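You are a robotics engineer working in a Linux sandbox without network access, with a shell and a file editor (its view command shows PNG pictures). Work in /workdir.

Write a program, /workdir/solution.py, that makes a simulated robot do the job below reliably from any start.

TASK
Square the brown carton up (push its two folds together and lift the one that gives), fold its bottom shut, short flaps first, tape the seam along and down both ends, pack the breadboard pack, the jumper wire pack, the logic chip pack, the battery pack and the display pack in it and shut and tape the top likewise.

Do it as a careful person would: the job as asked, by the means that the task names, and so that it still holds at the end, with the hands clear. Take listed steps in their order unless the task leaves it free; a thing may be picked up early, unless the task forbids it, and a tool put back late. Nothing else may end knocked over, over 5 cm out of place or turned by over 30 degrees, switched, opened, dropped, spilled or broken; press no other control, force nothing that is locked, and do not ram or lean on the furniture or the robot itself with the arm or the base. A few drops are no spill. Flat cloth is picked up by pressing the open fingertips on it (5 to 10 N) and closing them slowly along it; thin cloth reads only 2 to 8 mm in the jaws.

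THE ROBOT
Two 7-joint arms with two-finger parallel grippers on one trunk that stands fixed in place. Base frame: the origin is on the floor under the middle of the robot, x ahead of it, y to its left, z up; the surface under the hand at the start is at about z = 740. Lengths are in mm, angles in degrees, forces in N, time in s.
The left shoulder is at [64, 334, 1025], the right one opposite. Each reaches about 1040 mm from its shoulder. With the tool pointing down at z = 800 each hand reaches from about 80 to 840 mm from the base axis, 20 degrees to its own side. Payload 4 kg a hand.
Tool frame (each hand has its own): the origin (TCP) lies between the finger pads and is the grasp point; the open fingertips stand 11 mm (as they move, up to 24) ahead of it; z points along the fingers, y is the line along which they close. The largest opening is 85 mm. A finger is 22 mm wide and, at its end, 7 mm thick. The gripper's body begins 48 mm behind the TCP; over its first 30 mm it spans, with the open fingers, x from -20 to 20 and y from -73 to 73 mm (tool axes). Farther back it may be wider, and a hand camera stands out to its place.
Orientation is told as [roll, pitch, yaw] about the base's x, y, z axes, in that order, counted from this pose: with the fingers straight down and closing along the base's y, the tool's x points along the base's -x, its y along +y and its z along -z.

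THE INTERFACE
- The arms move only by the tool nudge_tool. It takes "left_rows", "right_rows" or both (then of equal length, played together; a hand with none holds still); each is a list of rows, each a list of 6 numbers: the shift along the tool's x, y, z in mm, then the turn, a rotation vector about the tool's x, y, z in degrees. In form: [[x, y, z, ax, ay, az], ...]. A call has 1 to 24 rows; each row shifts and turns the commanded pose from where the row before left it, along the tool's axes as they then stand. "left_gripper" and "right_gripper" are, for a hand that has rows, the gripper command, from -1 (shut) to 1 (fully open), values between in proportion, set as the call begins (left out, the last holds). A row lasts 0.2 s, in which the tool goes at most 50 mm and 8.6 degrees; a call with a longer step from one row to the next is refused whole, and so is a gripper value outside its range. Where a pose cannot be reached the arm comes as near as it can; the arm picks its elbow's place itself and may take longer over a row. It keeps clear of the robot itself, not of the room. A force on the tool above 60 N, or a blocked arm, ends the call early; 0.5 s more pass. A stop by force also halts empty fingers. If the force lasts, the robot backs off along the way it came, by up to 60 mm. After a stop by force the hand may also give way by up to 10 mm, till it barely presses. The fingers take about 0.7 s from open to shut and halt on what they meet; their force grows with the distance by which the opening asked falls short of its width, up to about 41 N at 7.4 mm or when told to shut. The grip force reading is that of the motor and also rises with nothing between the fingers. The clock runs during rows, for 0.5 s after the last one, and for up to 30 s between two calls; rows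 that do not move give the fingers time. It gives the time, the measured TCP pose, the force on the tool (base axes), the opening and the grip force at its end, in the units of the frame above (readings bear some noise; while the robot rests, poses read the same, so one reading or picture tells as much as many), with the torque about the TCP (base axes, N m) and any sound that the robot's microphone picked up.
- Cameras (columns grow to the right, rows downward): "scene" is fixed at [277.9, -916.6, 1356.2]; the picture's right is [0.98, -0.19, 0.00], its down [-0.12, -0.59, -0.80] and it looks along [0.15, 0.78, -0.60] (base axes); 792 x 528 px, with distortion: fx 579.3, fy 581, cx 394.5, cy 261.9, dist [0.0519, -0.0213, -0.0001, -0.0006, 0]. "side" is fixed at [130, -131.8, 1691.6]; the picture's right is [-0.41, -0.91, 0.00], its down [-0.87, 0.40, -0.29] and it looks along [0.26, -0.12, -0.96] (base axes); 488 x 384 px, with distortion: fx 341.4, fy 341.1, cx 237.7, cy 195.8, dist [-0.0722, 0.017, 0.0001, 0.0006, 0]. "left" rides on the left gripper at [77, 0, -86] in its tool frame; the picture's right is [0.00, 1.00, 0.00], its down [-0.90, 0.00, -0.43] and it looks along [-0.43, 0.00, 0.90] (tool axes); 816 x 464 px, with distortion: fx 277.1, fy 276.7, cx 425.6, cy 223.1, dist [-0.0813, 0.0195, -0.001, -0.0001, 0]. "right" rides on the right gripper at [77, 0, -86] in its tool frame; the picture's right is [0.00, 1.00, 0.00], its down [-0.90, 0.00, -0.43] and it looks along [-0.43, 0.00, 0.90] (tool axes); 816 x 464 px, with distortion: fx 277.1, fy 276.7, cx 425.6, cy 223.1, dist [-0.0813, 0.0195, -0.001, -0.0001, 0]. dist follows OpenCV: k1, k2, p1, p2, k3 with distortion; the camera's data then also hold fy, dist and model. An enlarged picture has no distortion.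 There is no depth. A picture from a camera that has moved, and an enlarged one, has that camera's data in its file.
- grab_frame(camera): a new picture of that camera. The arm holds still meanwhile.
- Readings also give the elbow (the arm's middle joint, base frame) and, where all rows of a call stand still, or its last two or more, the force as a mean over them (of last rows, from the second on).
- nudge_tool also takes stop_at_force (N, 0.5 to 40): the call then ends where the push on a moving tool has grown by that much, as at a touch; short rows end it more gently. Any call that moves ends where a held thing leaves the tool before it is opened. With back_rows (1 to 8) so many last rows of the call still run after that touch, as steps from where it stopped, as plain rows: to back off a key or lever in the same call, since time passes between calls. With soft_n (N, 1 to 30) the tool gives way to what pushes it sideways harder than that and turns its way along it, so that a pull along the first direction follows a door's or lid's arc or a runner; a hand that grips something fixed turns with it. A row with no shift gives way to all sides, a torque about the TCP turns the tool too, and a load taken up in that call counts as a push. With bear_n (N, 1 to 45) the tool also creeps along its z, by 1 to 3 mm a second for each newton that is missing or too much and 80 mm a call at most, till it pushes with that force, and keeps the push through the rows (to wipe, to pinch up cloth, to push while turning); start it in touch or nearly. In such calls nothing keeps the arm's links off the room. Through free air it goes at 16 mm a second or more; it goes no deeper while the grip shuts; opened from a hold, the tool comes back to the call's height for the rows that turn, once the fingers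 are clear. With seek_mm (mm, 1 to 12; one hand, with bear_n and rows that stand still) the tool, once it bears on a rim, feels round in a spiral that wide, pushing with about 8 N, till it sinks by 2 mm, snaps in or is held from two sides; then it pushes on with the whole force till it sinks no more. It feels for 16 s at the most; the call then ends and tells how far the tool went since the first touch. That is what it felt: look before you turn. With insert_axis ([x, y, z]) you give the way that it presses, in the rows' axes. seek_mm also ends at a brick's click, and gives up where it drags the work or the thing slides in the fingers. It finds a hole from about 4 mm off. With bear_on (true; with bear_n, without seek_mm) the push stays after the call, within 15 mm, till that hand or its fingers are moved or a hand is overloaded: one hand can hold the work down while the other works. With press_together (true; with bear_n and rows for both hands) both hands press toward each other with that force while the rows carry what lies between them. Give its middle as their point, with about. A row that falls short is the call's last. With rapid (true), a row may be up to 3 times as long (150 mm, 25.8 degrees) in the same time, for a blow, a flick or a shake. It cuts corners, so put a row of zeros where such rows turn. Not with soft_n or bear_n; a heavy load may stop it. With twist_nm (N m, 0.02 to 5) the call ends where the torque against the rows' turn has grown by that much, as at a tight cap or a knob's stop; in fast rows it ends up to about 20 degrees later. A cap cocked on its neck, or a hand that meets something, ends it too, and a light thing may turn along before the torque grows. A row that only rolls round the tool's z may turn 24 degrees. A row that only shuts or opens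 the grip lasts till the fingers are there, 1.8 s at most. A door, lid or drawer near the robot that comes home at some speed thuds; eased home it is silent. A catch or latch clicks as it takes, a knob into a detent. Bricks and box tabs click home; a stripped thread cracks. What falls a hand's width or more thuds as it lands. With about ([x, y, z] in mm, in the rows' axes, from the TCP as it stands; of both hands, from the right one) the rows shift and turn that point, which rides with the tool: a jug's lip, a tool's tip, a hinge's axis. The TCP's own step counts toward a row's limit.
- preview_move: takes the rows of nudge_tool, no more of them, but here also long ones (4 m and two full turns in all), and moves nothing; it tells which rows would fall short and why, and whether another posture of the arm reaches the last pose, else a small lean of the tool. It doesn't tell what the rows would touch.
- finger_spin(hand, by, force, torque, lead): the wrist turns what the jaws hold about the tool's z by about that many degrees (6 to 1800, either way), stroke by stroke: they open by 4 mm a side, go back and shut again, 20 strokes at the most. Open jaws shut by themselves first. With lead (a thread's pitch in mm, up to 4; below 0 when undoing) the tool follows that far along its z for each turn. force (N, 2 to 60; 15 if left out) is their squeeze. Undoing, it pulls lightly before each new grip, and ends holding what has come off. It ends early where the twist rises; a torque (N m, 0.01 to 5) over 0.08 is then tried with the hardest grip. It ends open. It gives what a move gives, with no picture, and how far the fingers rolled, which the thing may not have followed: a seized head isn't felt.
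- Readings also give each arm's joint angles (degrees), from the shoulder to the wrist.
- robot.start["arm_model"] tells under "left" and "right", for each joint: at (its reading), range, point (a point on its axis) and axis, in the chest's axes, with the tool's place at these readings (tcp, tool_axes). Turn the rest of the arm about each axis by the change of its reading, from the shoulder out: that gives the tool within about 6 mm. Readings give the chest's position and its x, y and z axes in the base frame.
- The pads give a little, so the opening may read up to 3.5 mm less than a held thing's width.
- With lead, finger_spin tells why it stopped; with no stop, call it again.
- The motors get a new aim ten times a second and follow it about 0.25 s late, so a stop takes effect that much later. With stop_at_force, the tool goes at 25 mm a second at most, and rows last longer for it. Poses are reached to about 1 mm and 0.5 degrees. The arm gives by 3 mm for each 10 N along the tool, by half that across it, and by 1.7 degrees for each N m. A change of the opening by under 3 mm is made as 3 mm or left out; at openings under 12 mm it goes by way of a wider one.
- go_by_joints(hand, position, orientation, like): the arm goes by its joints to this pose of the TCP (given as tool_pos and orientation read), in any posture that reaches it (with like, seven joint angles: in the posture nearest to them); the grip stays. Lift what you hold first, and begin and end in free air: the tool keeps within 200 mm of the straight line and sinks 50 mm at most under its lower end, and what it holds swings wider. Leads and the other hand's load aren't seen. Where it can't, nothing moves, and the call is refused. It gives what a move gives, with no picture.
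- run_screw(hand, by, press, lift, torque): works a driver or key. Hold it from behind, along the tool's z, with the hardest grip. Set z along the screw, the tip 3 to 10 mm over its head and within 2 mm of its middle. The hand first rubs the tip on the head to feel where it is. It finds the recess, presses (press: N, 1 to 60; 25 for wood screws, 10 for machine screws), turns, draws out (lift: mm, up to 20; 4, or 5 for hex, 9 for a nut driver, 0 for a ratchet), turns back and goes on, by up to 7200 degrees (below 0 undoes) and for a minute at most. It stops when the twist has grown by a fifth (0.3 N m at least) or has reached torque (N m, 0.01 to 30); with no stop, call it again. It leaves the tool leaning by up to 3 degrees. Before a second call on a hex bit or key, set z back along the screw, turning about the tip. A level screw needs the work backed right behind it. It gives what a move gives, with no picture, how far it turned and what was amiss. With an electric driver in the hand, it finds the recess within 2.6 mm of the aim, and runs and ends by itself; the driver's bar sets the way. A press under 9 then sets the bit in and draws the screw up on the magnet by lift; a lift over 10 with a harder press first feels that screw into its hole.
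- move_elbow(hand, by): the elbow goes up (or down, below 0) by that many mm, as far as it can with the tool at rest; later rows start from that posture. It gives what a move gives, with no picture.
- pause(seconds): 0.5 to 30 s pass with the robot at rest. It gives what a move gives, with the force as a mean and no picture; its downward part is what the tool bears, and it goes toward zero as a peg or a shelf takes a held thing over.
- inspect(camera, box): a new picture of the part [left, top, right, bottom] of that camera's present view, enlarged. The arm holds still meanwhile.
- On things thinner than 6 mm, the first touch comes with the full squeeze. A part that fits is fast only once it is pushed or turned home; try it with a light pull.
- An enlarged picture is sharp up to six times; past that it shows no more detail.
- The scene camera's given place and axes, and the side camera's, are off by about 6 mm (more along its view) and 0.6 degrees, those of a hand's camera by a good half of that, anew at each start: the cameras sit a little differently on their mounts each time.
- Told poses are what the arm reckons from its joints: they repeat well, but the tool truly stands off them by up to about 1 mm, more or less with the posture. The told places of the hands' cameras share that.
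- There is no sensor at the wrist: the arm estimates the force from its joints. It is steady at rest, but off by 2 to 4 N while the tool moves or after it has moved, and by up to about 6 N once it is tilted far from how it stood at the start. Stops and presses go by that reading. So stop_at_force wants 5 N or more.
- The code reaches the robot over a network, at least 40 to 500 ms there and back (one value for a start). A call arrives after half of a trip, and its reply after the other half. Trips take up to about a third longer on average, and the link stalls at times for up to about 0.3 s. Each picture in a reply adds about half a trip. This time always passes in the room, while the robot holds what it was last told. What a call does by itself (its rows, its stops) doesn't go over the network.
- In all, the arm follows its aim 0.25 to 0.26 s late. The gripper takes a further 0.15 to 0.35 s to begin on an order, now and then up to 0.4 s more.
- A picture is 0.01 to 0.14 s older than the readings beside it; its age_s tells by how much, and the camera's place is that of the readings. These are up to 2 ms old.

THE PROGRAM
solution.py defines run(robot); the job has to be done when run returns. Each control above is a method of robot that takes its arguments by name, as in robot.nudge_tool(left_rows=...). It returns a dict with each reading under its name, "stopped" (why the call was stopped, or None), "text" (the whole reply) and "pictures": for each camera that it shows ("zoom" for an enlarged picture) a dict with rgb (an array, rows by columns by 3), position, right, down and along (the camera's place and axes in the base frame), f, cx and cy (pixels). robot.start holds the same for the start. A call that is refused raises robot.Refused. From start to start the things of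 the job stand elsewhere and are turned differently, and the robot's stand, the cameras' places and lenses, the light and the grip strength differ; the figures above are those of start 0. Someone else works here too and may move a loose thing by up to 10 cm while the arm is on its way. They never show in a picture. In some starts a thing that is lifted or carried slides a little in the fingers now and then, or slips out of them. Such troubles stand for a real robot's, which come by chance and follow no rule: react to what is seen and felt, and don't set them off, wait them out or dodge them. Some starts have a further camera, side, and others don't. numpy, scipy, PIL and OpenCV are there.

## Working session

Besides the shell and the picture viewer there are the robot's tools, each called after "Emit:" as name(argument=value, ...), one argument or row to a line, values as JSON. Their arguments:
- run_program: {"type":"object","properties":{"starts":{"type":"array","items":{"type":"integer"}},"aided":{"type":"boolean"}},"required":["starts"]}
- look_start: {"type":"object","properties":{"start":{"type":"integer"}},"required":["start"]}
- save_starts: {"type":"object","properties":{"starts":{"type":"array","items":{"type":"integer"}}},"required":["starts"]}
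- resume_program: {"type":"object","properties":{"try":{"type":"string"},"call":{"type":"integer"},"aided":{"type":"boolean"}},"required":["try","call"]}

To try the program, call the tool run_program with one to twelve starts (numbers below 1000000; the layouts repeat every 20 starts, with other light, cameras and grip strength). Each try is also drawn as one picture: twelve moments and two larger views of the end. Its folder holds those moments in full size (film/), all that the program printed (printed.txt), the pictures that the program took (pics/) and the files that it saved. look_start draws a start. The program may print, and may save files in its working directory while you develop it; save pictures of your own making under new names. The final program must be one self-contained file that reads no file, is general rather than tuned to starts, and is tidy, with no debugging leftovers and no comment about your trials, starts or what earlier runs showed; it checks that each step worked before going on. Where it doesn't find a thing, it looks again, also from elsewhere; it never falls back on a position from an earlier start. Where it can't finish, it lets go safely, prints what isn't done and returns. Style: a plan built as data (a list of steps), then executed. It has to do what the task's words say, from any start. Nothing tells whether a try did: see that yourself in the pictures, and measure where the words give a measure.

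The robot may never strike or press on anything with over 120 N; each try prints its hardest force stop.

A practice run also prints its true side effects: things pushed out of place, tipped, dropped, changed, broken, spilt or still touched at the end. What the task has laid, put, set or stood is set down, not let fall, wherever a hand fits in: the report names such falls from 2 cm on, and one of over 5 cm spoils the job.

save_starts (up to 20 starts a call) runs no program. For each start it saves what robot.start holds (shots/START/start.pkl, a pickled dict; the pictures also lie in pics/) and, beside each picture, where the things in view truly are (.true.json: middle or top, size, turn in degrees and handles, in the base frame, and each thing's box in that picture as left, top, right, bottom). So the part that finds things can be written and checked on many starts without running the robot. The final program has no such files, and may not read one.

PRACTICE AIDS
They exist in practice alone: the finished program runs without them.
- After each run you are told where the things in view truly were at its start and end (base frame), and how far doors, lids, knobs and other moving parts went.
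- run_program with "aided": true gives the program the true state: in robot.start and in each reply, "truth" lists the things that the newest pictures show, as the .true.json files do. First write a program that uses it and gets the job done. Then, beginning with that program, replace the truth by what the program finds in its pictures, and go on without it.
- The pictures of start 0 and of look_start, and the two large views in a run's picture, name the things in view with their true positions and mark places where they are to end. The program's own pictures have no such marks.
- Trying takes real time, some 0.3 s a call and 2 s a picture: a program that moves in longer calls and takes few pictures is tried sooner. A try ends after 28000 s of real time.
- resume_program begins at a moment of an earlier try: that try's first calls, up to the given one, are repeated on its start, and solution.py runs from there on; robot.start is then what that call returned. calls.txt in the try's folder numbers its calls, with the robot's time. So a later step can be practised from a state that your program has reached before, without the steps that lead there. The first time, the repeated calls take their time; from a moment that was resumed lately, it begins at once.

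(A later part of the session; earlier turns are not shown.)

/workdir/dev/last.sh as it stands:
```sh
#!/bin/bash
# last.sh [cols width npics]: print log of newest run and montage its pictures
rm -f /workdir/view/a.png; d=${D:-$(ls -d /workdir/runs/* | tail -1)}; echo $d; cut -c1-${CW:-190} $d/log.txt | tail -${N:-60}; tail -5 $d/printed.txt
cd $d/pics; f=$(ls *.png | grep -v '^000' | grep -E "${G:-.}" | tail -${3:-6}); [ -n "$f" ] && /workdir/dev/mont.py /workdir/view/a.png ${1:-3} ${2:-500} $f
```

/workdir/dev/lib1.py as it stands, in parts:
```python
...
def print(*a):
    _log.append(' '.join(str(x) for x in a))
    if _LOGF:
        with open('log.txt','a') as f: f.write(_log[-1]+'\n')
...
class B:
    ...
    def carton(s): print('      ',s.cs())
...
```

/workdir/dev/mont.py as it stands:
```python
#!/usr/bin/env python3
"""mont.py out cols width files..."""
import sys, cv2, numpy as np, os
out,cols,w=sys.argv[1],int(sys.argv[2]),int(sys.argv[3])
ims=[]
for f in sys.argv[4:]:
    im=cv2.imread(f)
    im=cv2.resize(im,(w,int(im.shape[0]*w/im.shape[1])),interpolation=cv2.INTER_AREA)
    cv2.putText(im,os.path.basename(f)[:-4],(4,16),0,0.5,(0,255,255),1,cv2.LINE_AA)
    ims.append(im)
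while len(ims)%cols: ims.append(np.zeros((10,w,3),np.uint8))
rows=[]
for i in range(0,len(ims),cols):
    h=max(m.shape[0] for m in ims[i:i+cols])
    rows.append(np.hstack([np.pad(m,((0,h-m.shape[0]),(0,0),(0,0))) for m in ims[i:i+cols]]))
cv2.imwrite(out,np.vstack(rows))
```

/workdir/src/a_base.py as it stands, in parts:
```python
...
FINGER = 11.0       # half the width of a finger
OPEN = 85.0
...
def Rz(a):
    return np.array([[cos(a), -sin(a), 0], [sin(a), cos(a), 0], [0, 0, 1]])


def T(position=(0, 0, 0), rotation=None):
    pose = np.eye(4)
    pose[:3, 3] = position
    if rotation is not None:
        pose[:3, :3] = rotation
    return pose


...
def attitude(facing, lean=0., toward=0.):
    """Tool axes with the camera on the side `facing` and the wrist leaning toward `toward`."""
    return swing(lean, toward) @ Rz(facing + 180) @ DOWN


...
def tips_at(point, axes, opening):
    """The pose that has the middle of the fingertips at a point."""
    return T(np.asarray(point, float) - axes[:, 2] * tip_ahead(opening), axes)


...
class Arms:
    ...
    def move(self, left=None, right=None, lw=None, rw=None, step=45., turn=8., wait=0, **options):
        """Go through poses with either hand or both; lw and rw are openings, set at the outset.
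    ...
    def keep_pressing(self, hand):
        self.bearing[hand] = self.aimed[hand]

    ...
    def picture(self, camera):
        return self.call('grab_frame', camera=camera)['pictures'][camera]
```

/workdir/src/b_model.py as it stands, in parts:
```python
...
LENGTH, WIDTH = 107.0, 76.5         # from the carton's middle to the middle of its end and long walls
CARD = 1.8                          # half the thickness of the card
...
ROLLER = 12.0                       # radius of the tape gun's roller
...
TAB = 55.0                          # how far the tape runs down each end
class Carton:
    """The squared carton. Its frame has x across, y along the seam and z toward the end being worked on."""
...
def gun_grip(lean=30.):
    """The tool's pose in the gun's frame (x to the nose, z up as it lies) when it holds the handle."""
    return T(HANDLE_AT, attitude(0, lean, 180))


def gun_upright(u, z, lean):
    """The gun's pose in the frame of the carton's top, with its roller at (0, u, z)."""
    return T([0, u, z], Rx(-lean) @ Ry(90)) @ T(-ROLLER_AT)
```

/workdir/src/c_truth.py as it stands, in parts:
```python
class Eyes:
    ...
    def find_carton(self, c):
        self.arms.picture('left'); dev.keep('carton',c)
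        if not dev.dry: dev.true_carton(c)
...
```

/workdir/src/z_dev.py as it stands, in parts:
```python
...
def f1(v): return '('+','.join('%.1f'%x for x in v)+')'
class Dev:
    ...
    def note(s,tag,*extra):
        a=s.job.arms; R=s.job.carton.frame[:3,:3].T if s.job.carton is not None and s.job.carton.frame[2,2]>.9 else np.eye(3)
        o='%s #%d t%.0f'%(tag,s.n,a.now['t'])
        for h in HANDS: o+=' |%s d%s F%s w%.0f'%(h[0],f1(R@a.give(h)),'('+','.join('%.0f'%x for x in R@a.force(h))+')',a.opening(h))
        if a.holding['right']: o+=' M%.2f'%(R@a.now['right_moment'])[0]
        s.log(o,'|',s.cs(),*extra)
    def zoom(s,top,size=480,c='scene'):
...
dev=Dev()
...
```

View /workdir/view/a.png

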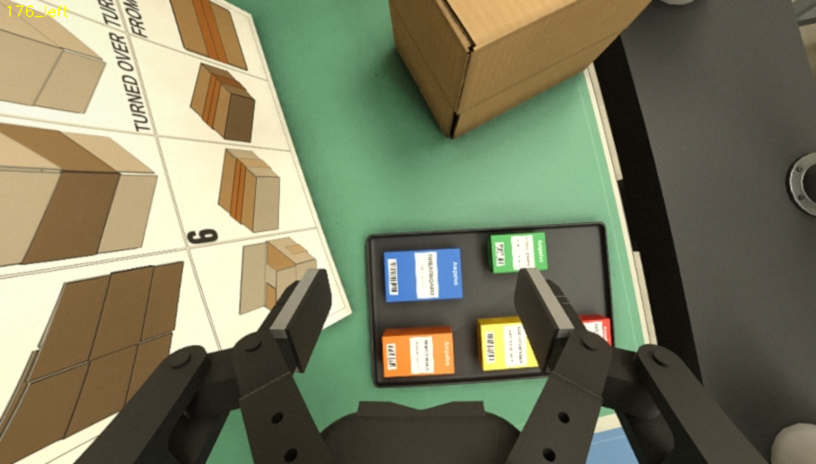

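```bash
cd /workdir && ls runs/030_start17/pics runs/031_start17/pics | grep png | tr '\n' ' '; D=runs/029_start17 G='zoom' N=1 dev/last.sh 2 780 6 >/dev/null; cut -c1-200 runs/030_start17/log.txt | tail -22;  cut -c1-200 runs/031_start17/log.txt | tail -30
```

```text
168_scene.png 176_side.png 177_scene.png 178_zoom.png 182_scene.png 165_scene.png 173_side.png 174_scene.png 175_zoom.png 179_scene.png press #3 t303 |r d(-0.7,1.1,5.6) F(0.7,1.2,10.1) w22 | C(323,-219,861) y-98 t90 bbf=90 fbf=90 ftf=3 lw=92
     M [-0.45, 0.55, 0.08]
  TXT heard: rip
u40 #4 t305 |r d(-0.7,0.4,5.4) F(2.3,1.2,10.0) w22 | C(323,-220,861) y-98 t90 bbf=90 fbf=90 ftf=3 lw=92
     M [-0.77, 0.53, 0.02]
u10 #5 t307 |r d(0.1,5.3,6.9) F(3.0,5.9,11.5) w22 | C(323,-220,861) y-98 t90 bbf=90 fbf=90 ftf=3 lw=92
     M [1.28, 0.49, 0.0]
  TXT heard: rip
u-20 #6 t308 |r d(0.8,6.3,6.1) F(3.1,7.4,12.2) w25 | C(322,-220,861) y-98 t90 bbf=90 fbf=90 ftf=4 lw=92
     M [1.64, 0.33, -0.16]
u-50 #7 t310 |r d(0.5,6.5,4.1) F(2.4,7.4,7.0) w29 | C(322,-220,861) y-98 t90 bbf=90 fbf=90 ftf=4 lw=92
     M [2.0, 0.43, -0.22]
u-80 #8 t312 |r d(1.2,6.2,0.3) F(1.4,9.1,1.8) w34 | C(322,-220,861) y-98 t90 bbf=90 fbf=90 ftf=4 lw=92
     M [2.04, 0.23, -0.19]
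  TXT heard: snap
up50 #12 t316 |r d(0.2,-0.8,-3.9) F(2.2,0.6,-4.4) w22 | C(321,-221,861) y-98 t90 bbf=90 fbf=90 ftf=4 lw=92
     M [-0.14, 0.57, 0.12]
back #13 t317 |r d(0.5,-0.9,-4.0) F(1.3,0.9,-3.4) w22 | C(321,-221,861) y-98 t90 bbf=90 fbf=90 ftf=4 lw=92
     M [-0.14, 0.4, 0.04]
  TXT right hand out of reach, approached as far as the arm can: row 3 (row 3: joint 6 at its end (1 is at the shoulder); short by 5.0 mm and 0.0 degrees)
SHORT
[ 396.2 -226.5  908.8] 2.4000000000000057
anchor #3 t301 |l d(-1.1,-0.9,4.4) F(1.2,3.5,30.0) w63 |r d(0.0,0.7,3.1) F(2.5,0.6,6.5) w22 | C(255,-170,861) y-114 t90 bbf=90 btf=-3 bw=88 fbf=83 lbf=90 lw=92 rbf=90 rw=92
u40 #4 t303 |r d(0.1,1.1,3.5) F(2.0,1.9,8.4) w22 | C(255,-170,861) y-114 t90 bbf=90 fbf=83 lw=92
     M [-0.4, 0.59, 0.17]
u10 #5 t305 |r d(0.3,0.9,1.5) F(1.2,1.2,5.0) w22 | C(255,-171,861) y-114 t90 bbf=90 fbf=83 lw=92
     M [-0.32, 0.45, 0.08]
  TXT heard: snap
u-20 #6 t306 |r d(0.1,0.9,0.2) F(1.5,0.2,2.7) w22 | C(255,-171,861) y-114 t90 bbf=90 fbf=83 lw=92
     M [-0.13, 0.68, 0.1]
u-50 #7 t308 |r d(0.5,0.2,-3.2) F(1.9,-0.5,-3.4) w22 | C(255,-171,861) y-114 t90 bbf=90 fbf=83 lw=92
     M [0.03, 0.59, 0.08]
u-80 #8 t310 |r d(0.4,-0.3,-3.4) F(1.5,-0.3,-3.5) w22 | C(255,-171,861) y-114 t90 bbf=90 fbf=83 lw=92
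     M [0.01, 0.43, -0.03]
up #12 t313 |r d(0.9,0.0,-3.2) F(1.5,0.6,-4.7) w22 | C(255,-171,861) y-114 t90 bbf=90 fbf=83 lw=92
     M [-0.16, 0.34, -0.01]
away #13 t315 |r d(0.3,0.1,-4.5) F(2.8,0.2,-3.5) w22 | C(256,-171,861) y-114 t90 bbf=90 fbf=83 lw=92
     M [-0.01, 0.62, 0.12]
  TXT right hand out of reach, approached as far as the arm can: row 10 (row 10: the arm would meet the other arm; short by 3.0 mm and 0.0 degrees)
  TXT the right upper arm leant on something, up to 7 N
SHORT
```

View /workdir/view/a.png

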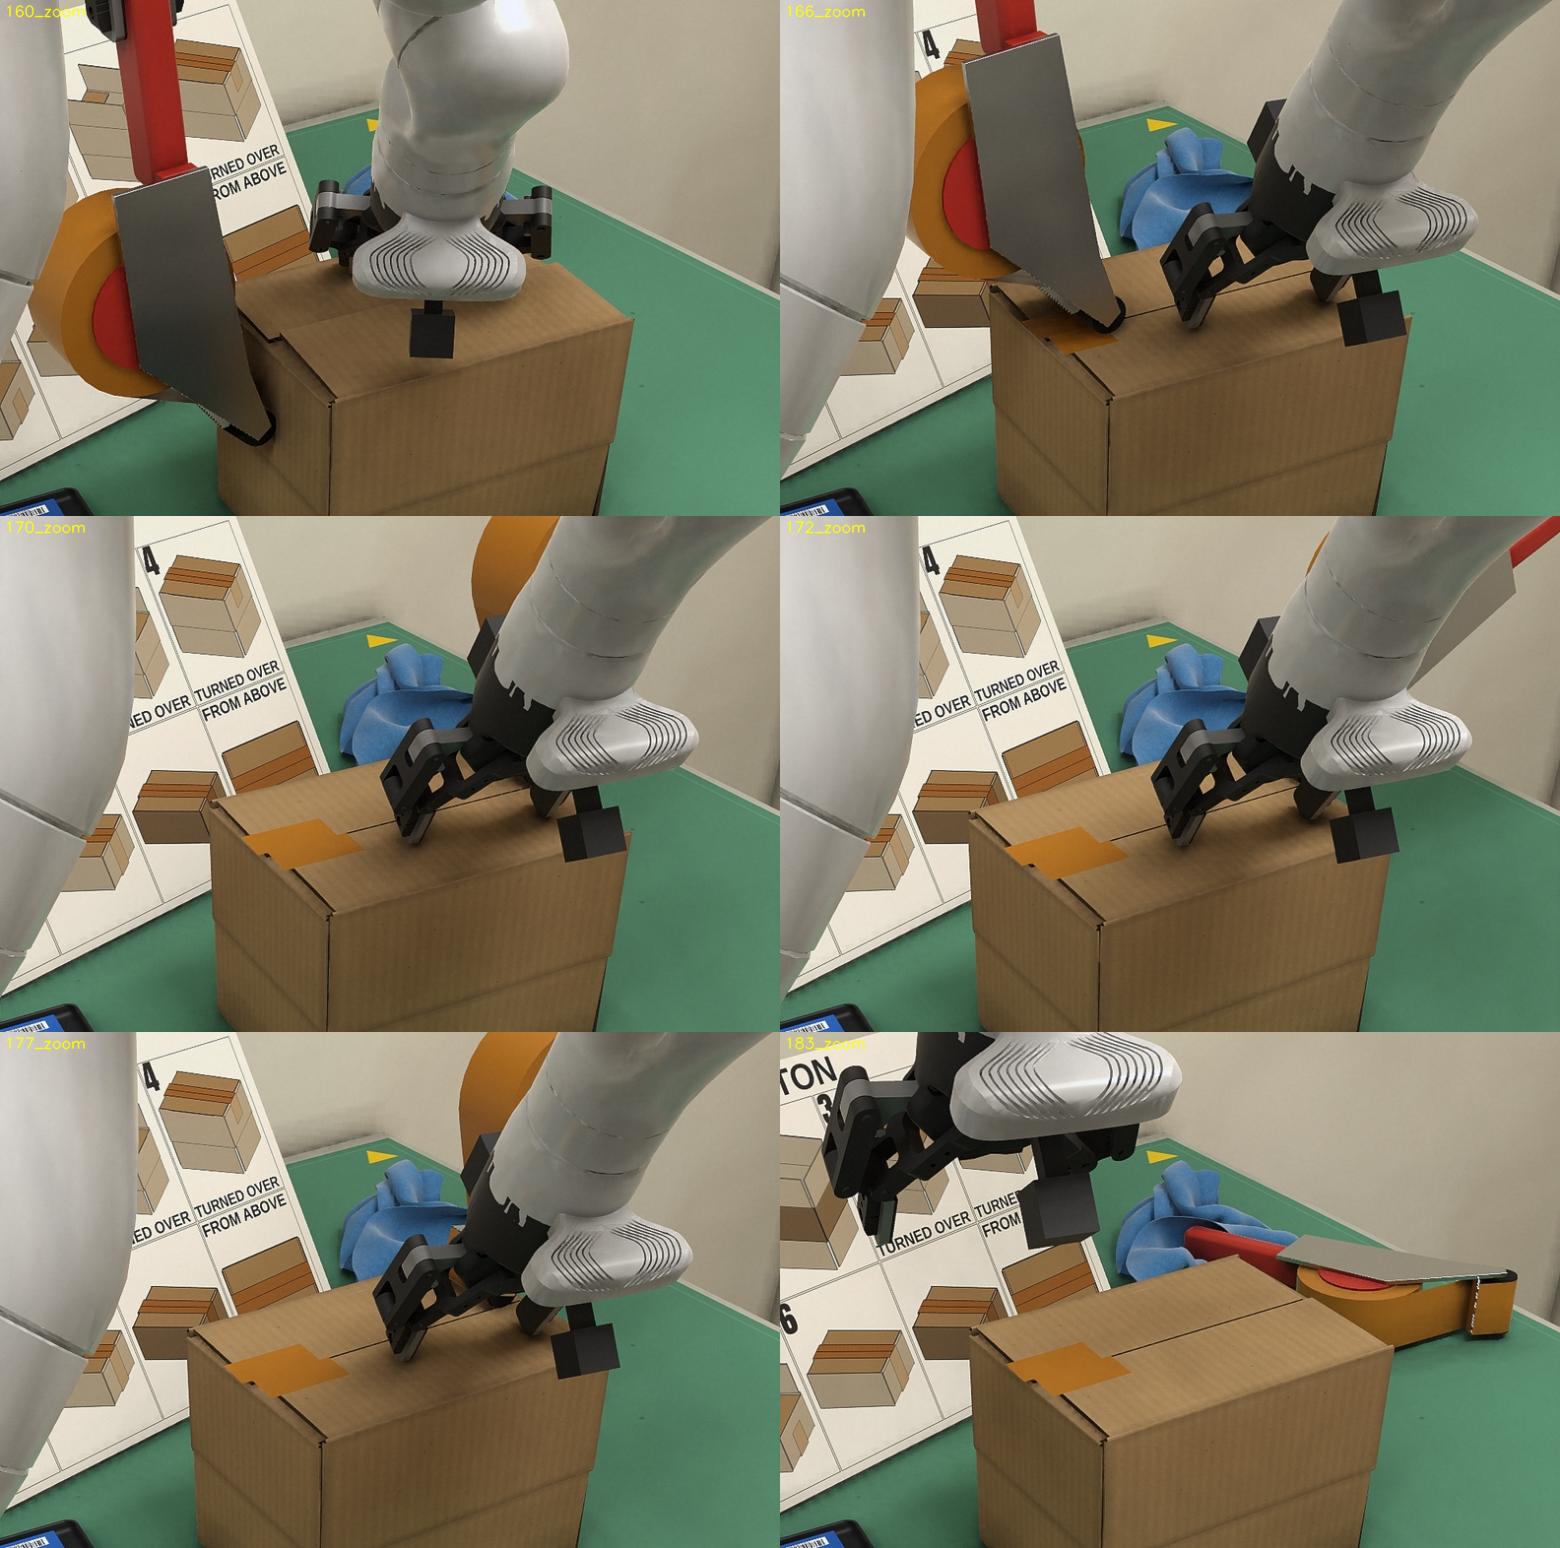

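```bash
cd /workdir && ./py - <<'EOF'
import cv2,numpy as np,glob
a=cv2.imread('runs/025_start17/pics/167_zoom.png'); b=cv2.imread('runs/025_start17/pics/164_zoom.png')
f=lambda x:cv2.resize(x[150:280,400:590],None,fx=4,fy=4,interpolation=cv2.INTER_CUBIC)
top=np.hstack([f(a),f(b)])
print(sorted(glob.glob('runs/027_start17/pics/*.png')))
c=[cv2.imread(p) for p in sorted(glob.glob('runs/027_start17/pics/*zoom.png'))]
bot=np.hstack([cv2.resize(c[1],(760,507)),cv2.resize(c[-1],(760,507))])
cv2.imwrite('view/a.png',np.vstack([top,bot]))
EOF
```

```text
['runs/027_start17/pics/170_scene.png', 'runs/027_start17/pics/175_scene.png', 'runs/027_start17/pics/176_zoom.png', 'runs/027_start17/pics/179_zoom.png', 'runs/027_start17/pics/181_zoom.png', 'runs/027_start17/pics/183_zoom.png', 'runs/027_start17/pics/185_zoom.png', 'runs/027_start17/pics/187_zoom.png', 'runs/027_start17/pics/189_zoom.png', 'runs/027_start17/pics/192_zoom.png']
```

View /workdir/view/a.png

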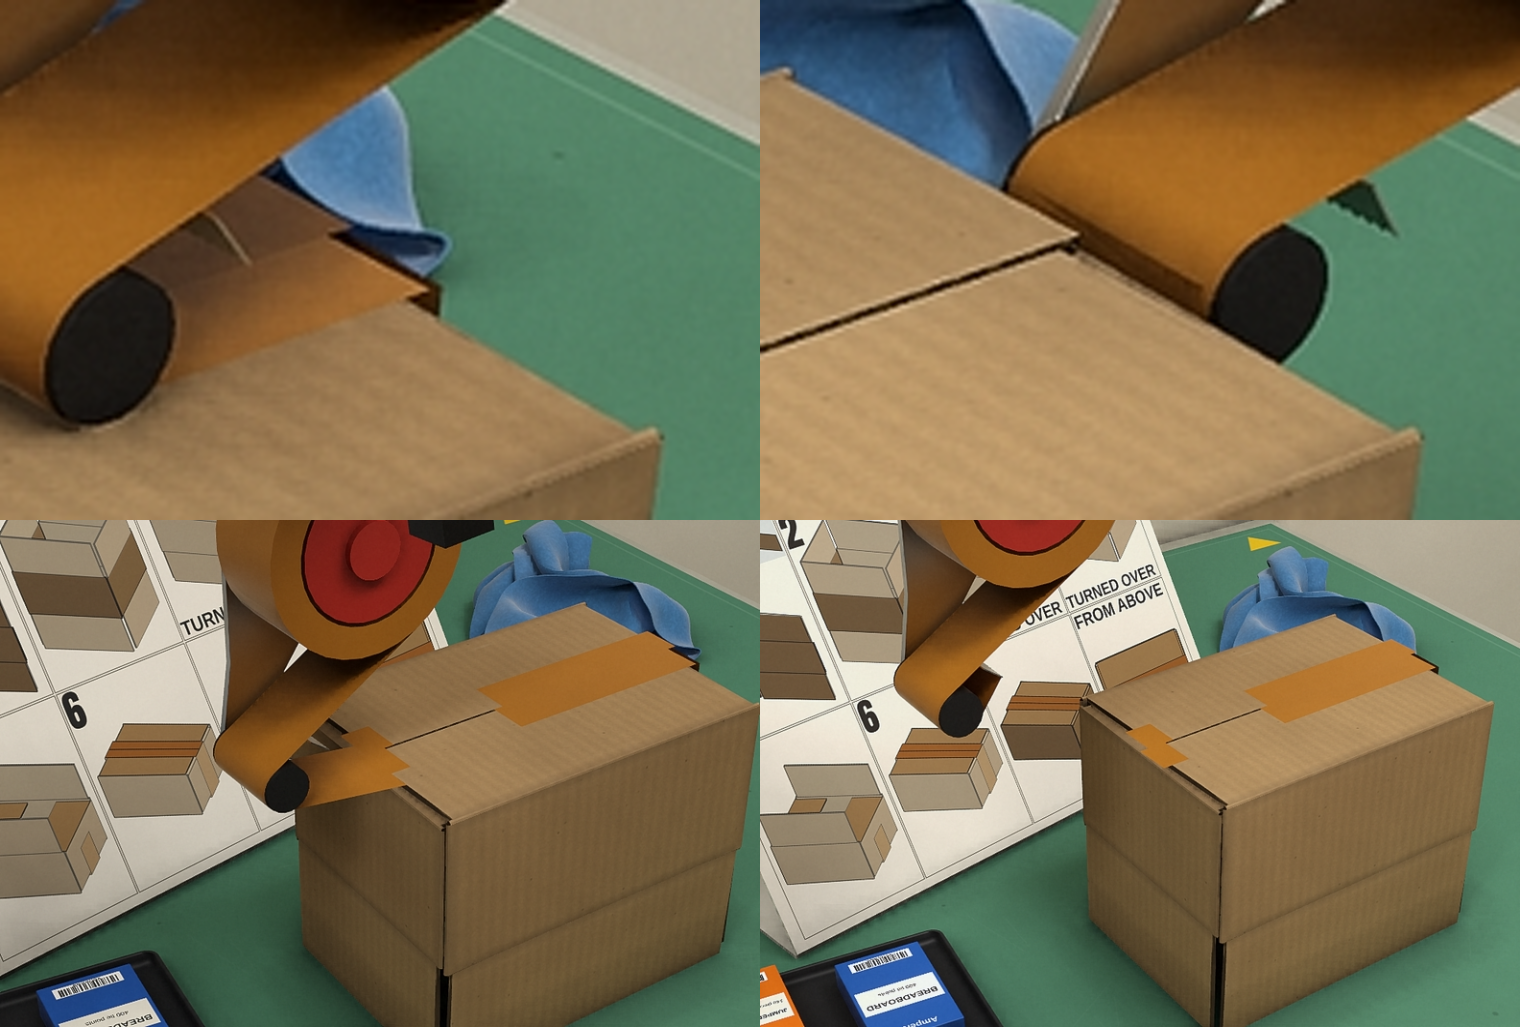

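```bash
cd /workdir && cat > dev/m2.py <<'EOF'
def main(job):
    a=job.arms
    job.carton=Carton(T([389.5,-232.5,861],Rz(-70))); top=job.carton.top(); a.holding['right']=22
    def straddle(height):
        axes = attitude(55, 25, 235)
        return top @ tips_at(np.array([0, -55, height]) + FINGER * axes[:, 0], axes, OPEN)
    def gun(u, z, lean, x=0, yaw=0):
        return top @ T([x, u, 0],Rz(yaw)) @ gun_upright(0, z, lean) @ gun_grip(31)
    end = LENGTH + CARD + ROLLER
    a.move(left=straddle(-13),step=5); a.keep_pressing('left'); dev.note('str')
    a.move(right=[gun(0, 30, -10, 140), gun(end, 30, -5, 10), gun(end + 20, 0, 0),gun(end+10,-40,8)])
    for yaw,x in ((-2,0),(-4,0),(-7,0),(2,0),(5,0),(-2,-8),(-2,8)):
        a.sounds=[]
        try:
            a.move(right=gun(end+10,-40,8,x,yaw),step=25)
            a.move(right=gun(end-7,-40,8,x,yaw),step=6,wait=1)
            a.move(right=gun(end-7,-12,8,x,yaw),step=10); dev.note('yaw%d x%d'%(yaw,x),f1(top[:3,:3].T@a.now['right_moment']*10))
        except Trouble as e: dev.note('trouble',e)
        if a.sounds: a.move(right=[gun(end+15,-5,8),gun(end+15,40,0),gun(end+15,110,-5),gun(end+20,0,0)],step=40)
    a.move(right=[gun(end+15,-5,8),gun(end+15,40,0),gun(0,130,-5,150)],step=35); dev.note(' up')
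    a.move(left=[straddle(10)],step=10)
    a.move(left=[straddle(100),tips_at([520,-90,940],attitude(260,30,80),OPEN)]); a.picture('left')
EOF
./build dev/m2.py
```

```text
(no output)
```

Emit:
resume_program(
  try="032_start17",
  call=119,
  aided=true,
)

```text
start 17: the program ran to its end; ended at 314 s after 28 calls; force stops 0; side effects: tape gun is still touched; picture: runs/036_start17/film.png
truly, at the start (base frame, mm): brown carton middle [382.0, -163.0, 742.0], turned -77.0 degrees; breadboard pack middle [479.0, 35.0, 753.0], turned 83.0 degrees; brown carton inside top [344.0, -172.0, 818.0], turned -77.0 degrees; jumper wire pack middle [499.0, 118.0, 758.0], turned 83.0 degrees; logic chip pack middle [365.0, 47.0, 756.0], turned 83.0 degrees; battery pack middle [397.0, 128.0, 757.0], turned 83.0 degrees; display pack middle [306.0, 138.0, 755.0], turned 83.0 degrees; brown carton back wall middle [417.0, -309.0, 751.0], turned to 178.0 degrees (shut 90.0, open 0.0); brown carton back top flap middle [498.0, -289.0, 751.0], turned to 0.0 degrees (shut 90.0, open 0.0); brown carton back bottom flap middle [335.0, -328.0, 751.0], turned to 0.0 degrees (shut 90.0, open 0.0); red tape gun middle [405.0, -512.0, 769.0], turned 7.0 degrees; brown carton front top flap middle [464.0, -144.0, 742.0], turned to 0.0 degrees (shut 90.0, open 0.0); black goods tray middle [405.0, 84.0, 746.0], turned 83.0 degrees; brown carton left wall middle [375.0, -134.0, 748.0], turned to 2.0 degrees (shut 90.0, open 0.0); brown carton left top flap middle [453.0, -115.0, 748.0], turned to 0.0 degrees (shut 90.0, open 0.0); brown carton front bottom flap middle [301.0, -182.0, 742.0], turned to 0.0 degrees (shut 90.0, open 0.0)
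truly, at the end (base frame, mm): brown carton middle [365.0, -159.0, 861.0], turned -161.0 degrees; breadboard pack middle [484.0, 16.0, 753.0], turned 83.0 degrees; jumper wire pack middle [504.0, 99.0, 758.0], turned 83.0 degrees; logic chip pack middle [374.0, 10.0, 756.0], turned 83.0 degrees; battery pack middle [402.0, 109.0, 757.0], turned 83.0 degrees; display pack middle [312.0, 120.0, 755.0], turned 83.0 degrees; red tape gun middle [477.0, -359.0, 1182.0], turned 73.0 degrees; brown carton left wall middle [489.0, -197.0, 861.0], turned to 87.8 degrees (shut 90.0, open 0.0); brown carton left bottom flap middle [453.0, -208.0, 904.0], turned to 88.7 degrees (shut 90.0, open 0.0); brown carton front bottom flap middle [376.0, -187.0, 930.0], turned to 53.1 degrees (shut 90.0, open 0.0); brown carton left top flap middle [489.0, -197.0, 782.0], turned to -0.0 degrees (shut 90.0, open 0.0); carton leaflet middle [710.0, -141.0, 873.0], turned -79.0 degrees; brown carton back bottom flap middle [401.0, -277.0, 930.0], turned to 53.1 degrees (shut 90.0, open 0.0); brown carton front top flap middle [366.0, -160.0, 778.0], turned to 1.8 degrees (shut 90.0, open 0.0); brown carton back wall middle [411.0, -305.0, 861.0], turned to 92.2 degrees (shut 90.0, open 0.0); brown carton right bottom flap middle [324.0, -256.0, 904.0], turned to 88.7 degrees (shut 90.0, open 0.0)
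truly, parts that move: brown carton back wall turns from 90 (shut) to 0 (open) degrees: 178 at the start, 91.8 to 178 on the way, 92.2 at the end; brown carton back top flap turns from 90 (shut) to 0 (open) degrees: 0 at the start, 0 to 0 on the way, 0 at the end; brown carton back bottom flap turns from 90 (shut) to 0 (open) degrees: 0 at the start, 0 to 90.3 on the way, 53.1 at the end; brown carton front top flap turns from 90 (shut) to 0 (open) degrees: 0 at the start, 0 to 1.8 on the way, 1.8 at the end; brown carton left wall turns from 90 (shut) to 0 (open) degrees: 2 at the start, 2 to 88.2 on the way, 87.8 at the end; brown carton left top flap turns from 90 (shut) to 0 (open) degrees: 0 at the start, 0 to 0 on the way, -0 at the end; brown carton front bottom flap turns from 90 (shut) to 0 (open) degrees: 0 at the start, 0 to 90.3 on the way, 53.1 at the end; brown carton right bottom flap turns from 90 (shut) to 0 (open) degrees: 89.9 at the start, 88.7 to 90 on the way, 88.7 at the end
```

```bash
cd /workdir; dev/last.sh 1 816 1
```

```text
/workdir/runs/036_start17
str #1 t266 |l d(0.7,1.9,10.4) F(0,1,23) w87 |r d(-0.1,-0.1,0.1) F(0,2,-5) w22 M-0.65 | C(366,-159,861)y-160 t90 lw=88
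yaw-2 x0 #5 t276 |l d(0.7,2.0,10.3) F(-1,1,23) w87 |r d(1.2,2.7,-0.1) F(-1,4,-5) w22 M0.17 | C(366,-159,861)y-160 t90 lw=88 (1.7,2.1,0.9)
yaw-4 x0 #8 t280 |l d(0.7,2.0,10.3) F(-2,1,23) w87 |r d(1.8,2.6,-0.4) F(-1,2,-6) w22 M0.38 | C(366,-159,861)y-160 t90 lw=88 (3.8,0.8,-0.5)
yaw-7 x0 #11 t285 |l d(0.6,2.1,10.2) F(-2,1,23) w87 |r d(2.2,2.5,-0.9) F(-1,3,-6) w22 M0.23 | C(366,-160,861)y-160 t90 lw=88 (2.3,0.2,0.0)
yaw2 x0 #14 t289 |l d(0.7,2.0,10.2) F(-2,1,23) w87 |r d(2.5,2.9,-0.8) F(0,5,-6) w22 M0.44 | C(366,-160,861)y-160 t90 lw=88 (4.4,0.3,-0.1)
yaw5 x0 #17 t294 |l d(0.6,2.0,10.1) F(-2,0,23) w87 |r d(2.6,3.0,-0.4) F(1,5,-5) w22 M0.55 | C(366,-160,861)y-160 t90 lw=88 (5.5,0.8,-0.4)
yaw-2 x-8 #20 t299 |l d(0.6,2.0,10.1) F(-2,1,23) w87 |r d(2.7,2.1,-0.7) F(1,3,-5) w22 M0.34 | C(365,-160,861)y-160 t90 lw=88 (3.4,2.3,1.0)
yaw-2 x8 #23 t303 |l d(0.6,2.0,10.1) F(-2,1,23) w87 |r d(2.9,2.0,-0.5) F(-0,2,-5) w22 M0.27 | C(365,-160,861)y-160 t90 lw=88 (2.7,0.8,-0.1)
 up #24 t307 |l d(0.9,1.9,10.1) F(-1,1,24) w87 |r d(2.3,1.1,-0.1) F(0,0,-6) w22 M-0.22 | C(365,-160,861)y-160 t90 lw=88
  TXT#26 stopped in row 3 (left hand): the held thing left the tool; the commanded pose is now the measured one
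```

View /workdir/view/a.png

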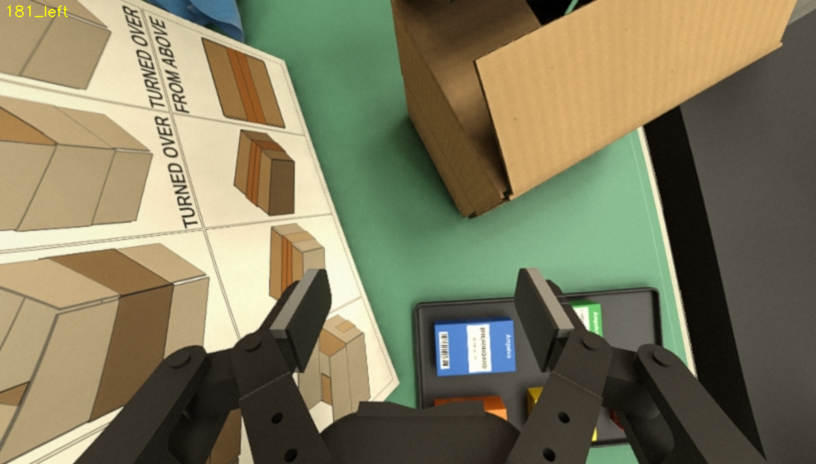

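```bash
cd /workdir
cat > dev/m2.py <<'EOF'
def main(job):
    a=job.arms
    job.carton=Carton(T([389.5,-232.5,861],Rz(-70))); top=job.carton.top(); a.holding['right']=22
    def straddle(height):
        axes = attitude(55, 25, 235)
        return top @ tips_at(np.array([0, -55, height]) + FINGER * axes[:, 0], axes, OPEN)
    def anchor(height, x=-58):
        axes = attitude(0, 45, 180)
        return top @ tips_at(np.array([x, 0, height]) + FINGER * axes[:, 0], axes, OPEN)
    def gun(u, z, lean, x=0, yaw=0):
        return top @ T([x, u, 0],Rz(yaw)) @ gun_upright(0, z, lean) @ gun_grip(31)
    end = LENGTH + CARD + ROLLER
    a.move(right=gun(0, 30, -10, 230))
    top=top@T([70,45,0])
    a.move(left=straddle(-11),step=12); a.keep_pressing('left'); dev.note('str')
    job.eyes.find_carton(job.carton); top=job.carton.top()
    a.move(right=[gun(90, 30, -5, 100), gun(100, 20, -5)])
    a.move(right=[gun(100,8,-5),gun(38,8,-5)],step=10); dev.note('tack')
    a.move(right=[gun(38,60,-5),gun(38,125,-10)],step=35); dev.note('lift')
    a.move(left=[straddle(15), T(top[:3, :3] @ [-80, -10, 0]) @ straddle(25), anchor(35, -75), anchor(10)], step=30)
    a.move(left=anchor(-13), step=8); a.keep_pressing('left'); dev.note('anchor')
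    for th in (-72,-60,-48,-36):
        a.sounds=[]
        a.move(right=gun(30,30,th),step=35)
        a.move(right=[gun(30,3,th),gun(0,3,th)],step=8); dev.note('th%d'%th)
        if a.sounds: break
    dev.zoom(top,400)
    a.move(right=[gun(-20,3,-62),gun(-95, 3, -62)], step=10, turn=4); dev.note('end')
    a.move(right=[gun(-108, 2, -62), gun(-115, -1, -62), gun(-118, -8, -62), gun(-116, -14, -62)], step=4); dev.note('over')
    dev.zoom(top,400)
    a.move(right=gun(-115, -TAB, -62), step=8); dev.note('down')
    dev.zoom(top,400)
    a.move(right=[gun(-end - 8, -TAB, -62), gun(-end - 14, -TAB - 10, -45)], step=6, turn=4); dev.note('off')
    a.move(right=gun(-end - 22, -TAB - 18, -15), step=6, turn=4); dev.note('cut')
    a.move(right=[gun(-end - 45, -TAB, -15), gun(-end - 45, 30, -15, 120)], step=25); dev.note('away')
    dev.zoom(top,400)
EOF
./build dev/m2.py
```

```text
(no output)
```

Emit:
resume_program(
  try="032_start17",
  call=119,
  aided=true,
)

```text
start 17: the program ran to its end; ended at 329 s after 30 calls; force stops 0; side effects: parcel back bottom is still touched; parcel front bottom is still touched; tape gun is still touched; picture: runs/037_start17/film.png
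truly, at the start (base frame, mm): brown carton middle [382.0, -163.0, 742.0], turned -77.0 degrees; breadboard pack middle [479.0, 35.0, 753.0], turned 83.0 degrees; brown carton inside top [344.0, -172.0, 818.0], turned -77.0 degrees; jumper wire pack middle [499.0, 118.0, 758.0], turned 83.0 degrees; logic chip pack middle [365.0, 47.0, 756.0], turned 83.0 degrees; battery pack middle [397.0, 128.0, 757.0], turned 83.0 degrees; display pack middle [306.0, 138.0, 755.0], turned 83.0 degrees; brown carton back wall middle [417.0, -309.0, 751.0], turned to 178.0 degrees (shut 90.0, open 0.0); brown carton back top flap middle [498.0, -289.0, 751.0], turned to 0.0 degrees (shut 90.0, open 0.0); brown carton back bottom flap middle [335.0, -328.0, 751.0], turned to 0.0 degrees (shut 90.0, open 0.0); red tape gun middle [405.0, -512.0, 769.0], turned 7.0 degrees; brown carton front top flap middle [464.0, -144.0, 742.0], turned to 0.0 degrees (shut 90.0, open 0.0); black goods tray middle [405.0, 84.0, 746.0], turned 83.0 degrees; brown carton left wall middle [375.0, -134.0, 748.0], turned to 2.0 degrees (shut 90.0, open 0.0); brown carton left top flap middle [453.0, -115.0, 748.0], turned to 0.0 degrees (shut 90.0, open 0.0); brown carton front bottom flap middle [301.0, -182.0, 742.0], turned to 0.0 degrees (shut 90.0, open 0.0)
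truly, at the end (base frame, mm): brown carton middle [489.0, -161.0, 861.0], turned 164.0 degrees; breadboard pack middle [484.0, 16.0, 753.0], turned 83.0 degrees; brown carton inside top [467.0, -235.0, 900.0], turned 164.0 degrees; jumper wire pack middle [504.0, 99.0, 758.0], turned 83.0 degrees; logic chip pack middle [374.0, 10.0, 756.0], turned 83.0 degrees; battery pack middle [402.0, 109.0, 757.0], turned 83.0 degrees; display pack middle [312.0, 120.0, 755.0], turned 83.0 degrees; brown carton right bottom flap middle [401.0, -216.0, 903.0], turned to 90.0 degrees (shut 90.0, open 0.0); brown carton back bottom flap middle [456.0, -272.0, 906.0], turned to 90.3 degrees (shut 90.0, open 0.0); brown carton front bottom flap middle [478.0, -198.0, 907.0], turned to 90.3 degrees (shut 90.0, open 0.0); red tape gun middle [352.0, -448.0, 1082.0], turned 22.0 degrees; brown carton right wall middle [364.0, -205.0, 861.0], turned to 89.8 degrees (shut 90.0, open 0.0); brown carton back wall middle [446.0, -308.0, 860.0], turned to 90.2 degrees (shut 90.0, open 0.0); brown carton left bottom flap middle [533.0, -254.0, 903.0], turned to 90.0 degrees (shut 90.0, open 0.0); brown carton right top flap middle [364.0, -204.0, 781.0], turned to -1.3 degrees (shut 90.0, open 0.0); brown carton left wall middle [570.0, -264.0, 861.0], turned to 89.8 degrees (shut 90.0, open 0.0)
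truly, parts that move: brown carton back wall turns from 90 (shut) to 0 (open) degrees: 178 at the start, 90.2 to 178 on the way, 90.2 at the end; brown carton back top flap turns from 90 (shut) to 0 (open) degrees: 0 at the start, 0 to 18.6 on the way, 18.6 at the end; brown carton back bottom flap turns from 90 (shut) to 0 (open) degrees: 0 at the start, 0 to 90.3 on the way, 90.3 at the end; brown carton front top flap turns from 90 (shut) to 0 (open) degrees: 0 at the start, 0 to 0 on the way, 0 at the end; brown carton left wall turns from 90 (shut) to 0 (open) degrees: 2 at the start, 2 to 89.8 on the way, 89.8 at the end; brown carton left top flap turns from 90 (shut) to 0 (open) degrees: 0 at the start, 0 to 0 on the way, 0 at the end; brown carton front bottom flap turns from 90 (shut) to 0 (open) degrees: 0 at the start, 0 to 90.3 on the way, 90.3 at the end; brown carton right bottom flap turns from 90 (shut) to 0 (open) degrees: 89.9 at the start, 88.2 to 90 on the way, 90 at the end
```

```bash
cd /workdir; G=zoom dev/last.sh 2 780 4
```

```text
/workdir/runs/037_start17
str #2 t270 |l d(-3.0,-1.5,6.2) F(-6,-4,18) w87 |r d(0.2,0.5,-0.1) F(-1,1,-6) w22 M-0.31 | C(425,-207,861)y-159 t91 btf=19
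  carton #5 (450.0,-280.0,859.0) yaw -68.7 moved (60.5,-47.5,-2.0) 1.3 skew -2.4 flaps (90.3,90.3,90.0,90.0)
tack #7 t278 |l d(-2.9,-1.2,6.2) F(-6,-3,18) w87 |r d(1.8,-0.1,4.5) F(-1,1,6) w22 M-0.07 | C(425,-207,861)y-159 t91 lw=88
lift #8 t280 |l d(-2.8,-1.2,6.2) F(-6,-4,18) w87 |r d(1.0,-0.0,-0.9) F(-1,-0,-5) w22 M-0.36 | C(425,-207,861)y-159 t91 lw=88
  TXT#9 stopped in row 7 (left hand): the held thing left the tool; the commanded pose is now the measured one
anchor #11 t286 |l d(0.6,-2.0,10.5) F(0,-0,15) w86 |r d(-0.3,-0.1,0.2) F(-1,0,-6) w22 M-0.39 | C(489,-160,861)y164 t90
th-72 #13 t292 |l d(0.9,-2.2,10.5) F(1,-0,15) w86 |r d(-0.5,-0.5,2.0) F(-1,2,1) w22 M0.63 | C(489,-161,861)y164 t90
th-60 #15 t297 |l d(1.3,-2.1,10.4) F(1,-0,15) w86 |r d(-0.6,-0.5,3.2) F(-2,-1,2) w22 M0.71 | C(489,-161,861)y164 t90
th-48 #17 t301 |l d(1.4,-2.0,10.5) F(1,-0,13) w86 |r d(0.7,0.1,4.3) F(-1,1,4) w22 M0.83 | C(488,-161,861)y164 t90
th-36 #19 t306 |l d(1.7,-2.2,10.4) F(2,0,12) w86 |r d(0.7,0.5,6.3) F(-0,2,7) w23 M1.12 | C(488,-162,861)y164 t90
end #22 t312 |l d(1.3,-1.6,10.5) F(0,1,14) w86 |r d(0.8,-1.9,2.0) F(-1,-1,-1) w23 M0.32 | C(488,-161,861)y164 t90
over #23 t314 |l d(0.9,-1.6,10.6) F(0,1,13) w86 |r d(0.1,-1.5,1.1) F(-0,-0,-5) w22 M-0.40 | C(489,-161,861)y164 t90
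down #25 t317 |l d(0.9,-1.6,10.6) F(0,1,13) w86 |r d(-0.0,-1.2,0.2) F(-1,-1,-4) w22 M-0.40 | C(489,-161,861)y164 t90
off #27 t321 |l d(1.0,-1.6,10.5) F(0,1,13) w86 |r d(-0.2,-1.7,0.8) F(-0,1,-6) w22 M-0.44 | C(489,-161,861)y164 t90
cut #28 t325 |l d(0.2,-1.0,10.7) F(-2,1,14) w86 |r d(1.3,-1.9,0.7) F(1,-2,-6) w22 M-0.42 | C(489,-160,861)y164 t90
away #29 t328 |l d(0.8,-1.4,10.5) F(-0,1,14) w86 |r d(0.6,-0.0,0.4) F(-0,-1,-6) w22 M-0.28 | C(489,-161,861)y164 t90
```

View /workdir/view/a.png

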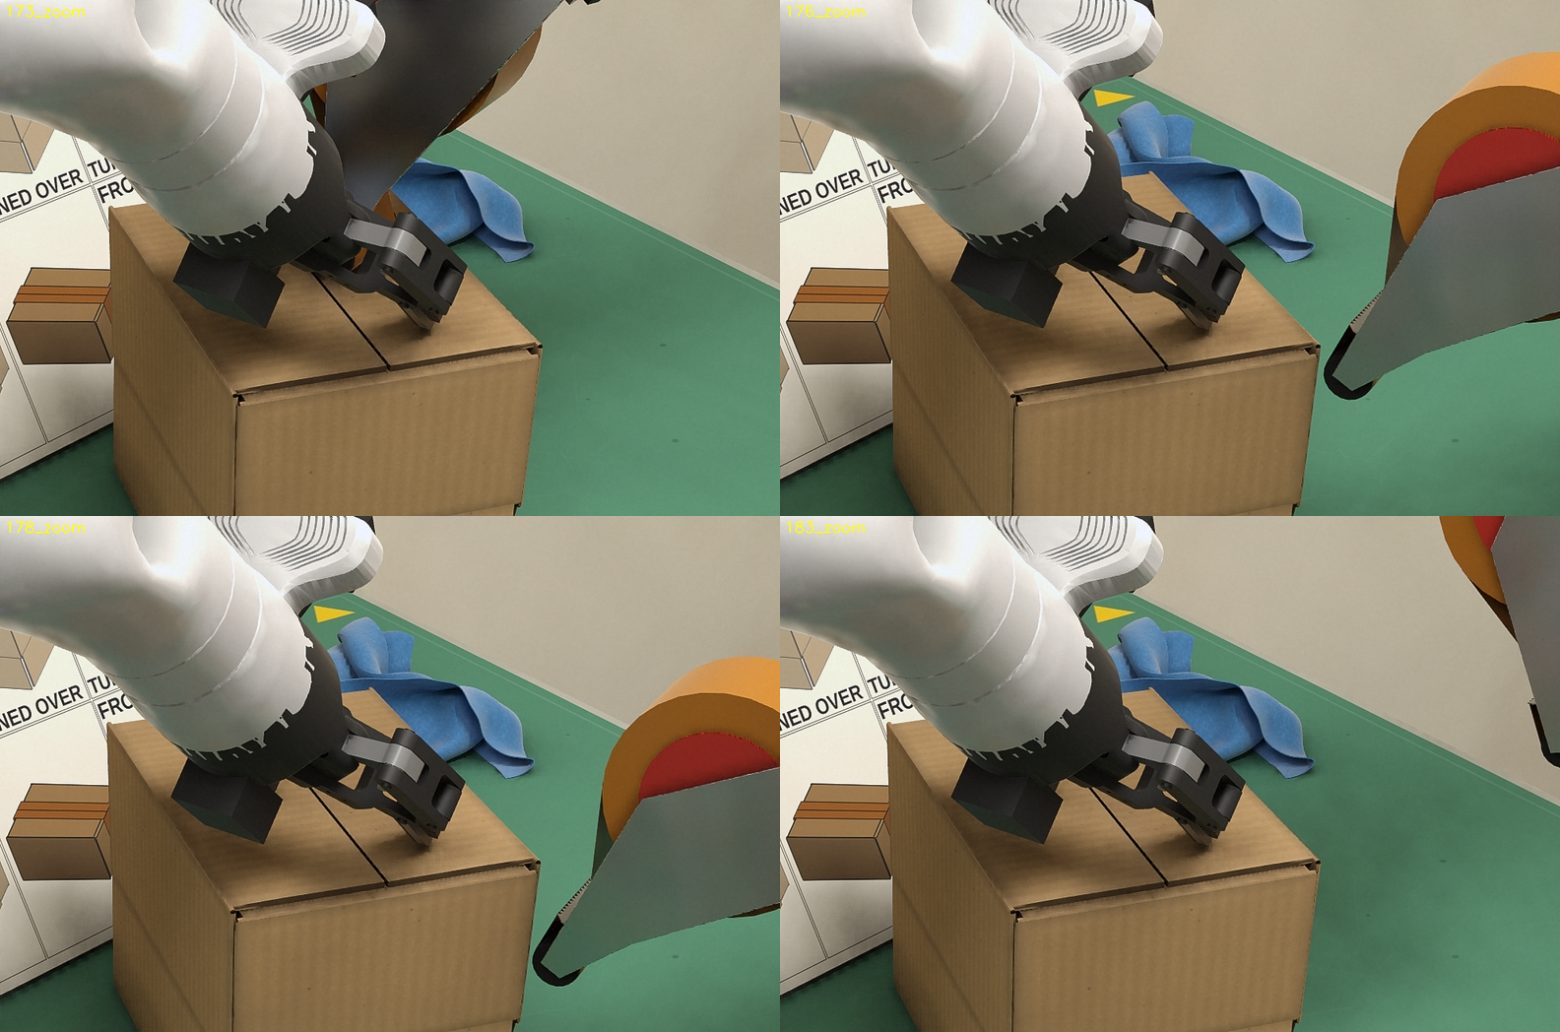

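```bash
cd /workdir
cat > dev/m2.py <<'EOF'
def main(job):
    a=job.arms
    job.carton=Carton(T([389.5,-232.5,861],Rz(-70))); top=job.carton.top(); a.holding['right']=22
    def straddle(height):
        axes = attitude(55, 25, 235)
        return top @ tips_at(np.array([0, -55, height]) + FINGER * axes[:, 0], axes, OPEN)
    def anchor(height, x=-58):
        axes = attitude(0, 45, 180)
        return top @ tips_at(np.array([x, 0, height]) + FINGER * axes[:, 0], axes, OPEN)
    def gun(u, z, lean, x=0, yaw=0):
        return top @ T([x, u, 0],Rz(yaw)) @ gun_upright(0, z, lean) @ gun_grip(31)
    end = LENGTH + CARD + ROLLER
    a.move(right=gun(0, 30, -10, 230))
    top=top@T([0,88,0])
    a.move(left=straddle(-10),step=12); a.keep_pressing('left'); dev.note('str')
    job.eyes.find_carton(job.carton); top=job.carton.top()
    a.move(right=[gun(90, 30, -5, 100), gun(90, 20, -5)])
    for u,th,wait in ((70,-5,0),(70,-5,8),(70,-20,8),(70,8,8),(100,-5,8),(108,-5,8)):
        a.sounds=[]
        a.move(right=gun(u,20,th),step=25)
        if wait: a.move(right=gun(u,8,th),step=10,wait=wait)
        a.move(right=[gun(u,8,th),gun(u-32,8,th)],step=10); dev.note('u%d th%d w%d'%(u,th,wait))
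        if a.sounds: break
        a.move(right=gun(u-32,20,th),step=25)
    else: return
    a.move(right=gun(30,8,-5),step=10)
    dev.zoom(top,400)
    a.keep_pressing('right')
    a.move(left=straddle(45), step=12); dev.note('let go')
    a.move(left=[T(top[:3, :3] @ [-80, -10, 0]) @ straddle(60), anchor(60, -75), anchor(10)], step=30)
    a.move(left=anchor(-13), step=8); a.keep_pressing('left'); dev.note('anchor')
    a.move(right=[gun(-20,6,-35),gun(-95, 4, -54)], step=10, turn=4); dev.note('end')
    dev.zoom(top,400)
    a.move(right=[gun(-108, 3, -54), gun(-115, -1, -54), gun(-118, -8, -54), gun(-116, -14, -54)], step=4); dev.note('over')
    dev.zoom(top,400)
    a.move(right=gun(-115, -TAB, -54), step=8); dev.note('down')
    dev.zoom(top,400)
    a.move(right=[gun(-end - 8, -TAB, -50), gun(-end - 14, -TAB - 10, -40)], step=6, turn=4); dev.note('off')
    a.move(right=gun(-end - 22, -TAB - 18, -15), step=6, turn=4); dev.note('cut')
    dev.zoom(top,400)
    a.move(right=[gun(-end - 45, -TAB, -15), gun(-end - 45, 30, -15, 120)], step=25); dev.note('away')
    dev.zoom(top,400)
EOF
./build dev/m2.py
```

```text
(no output)
```

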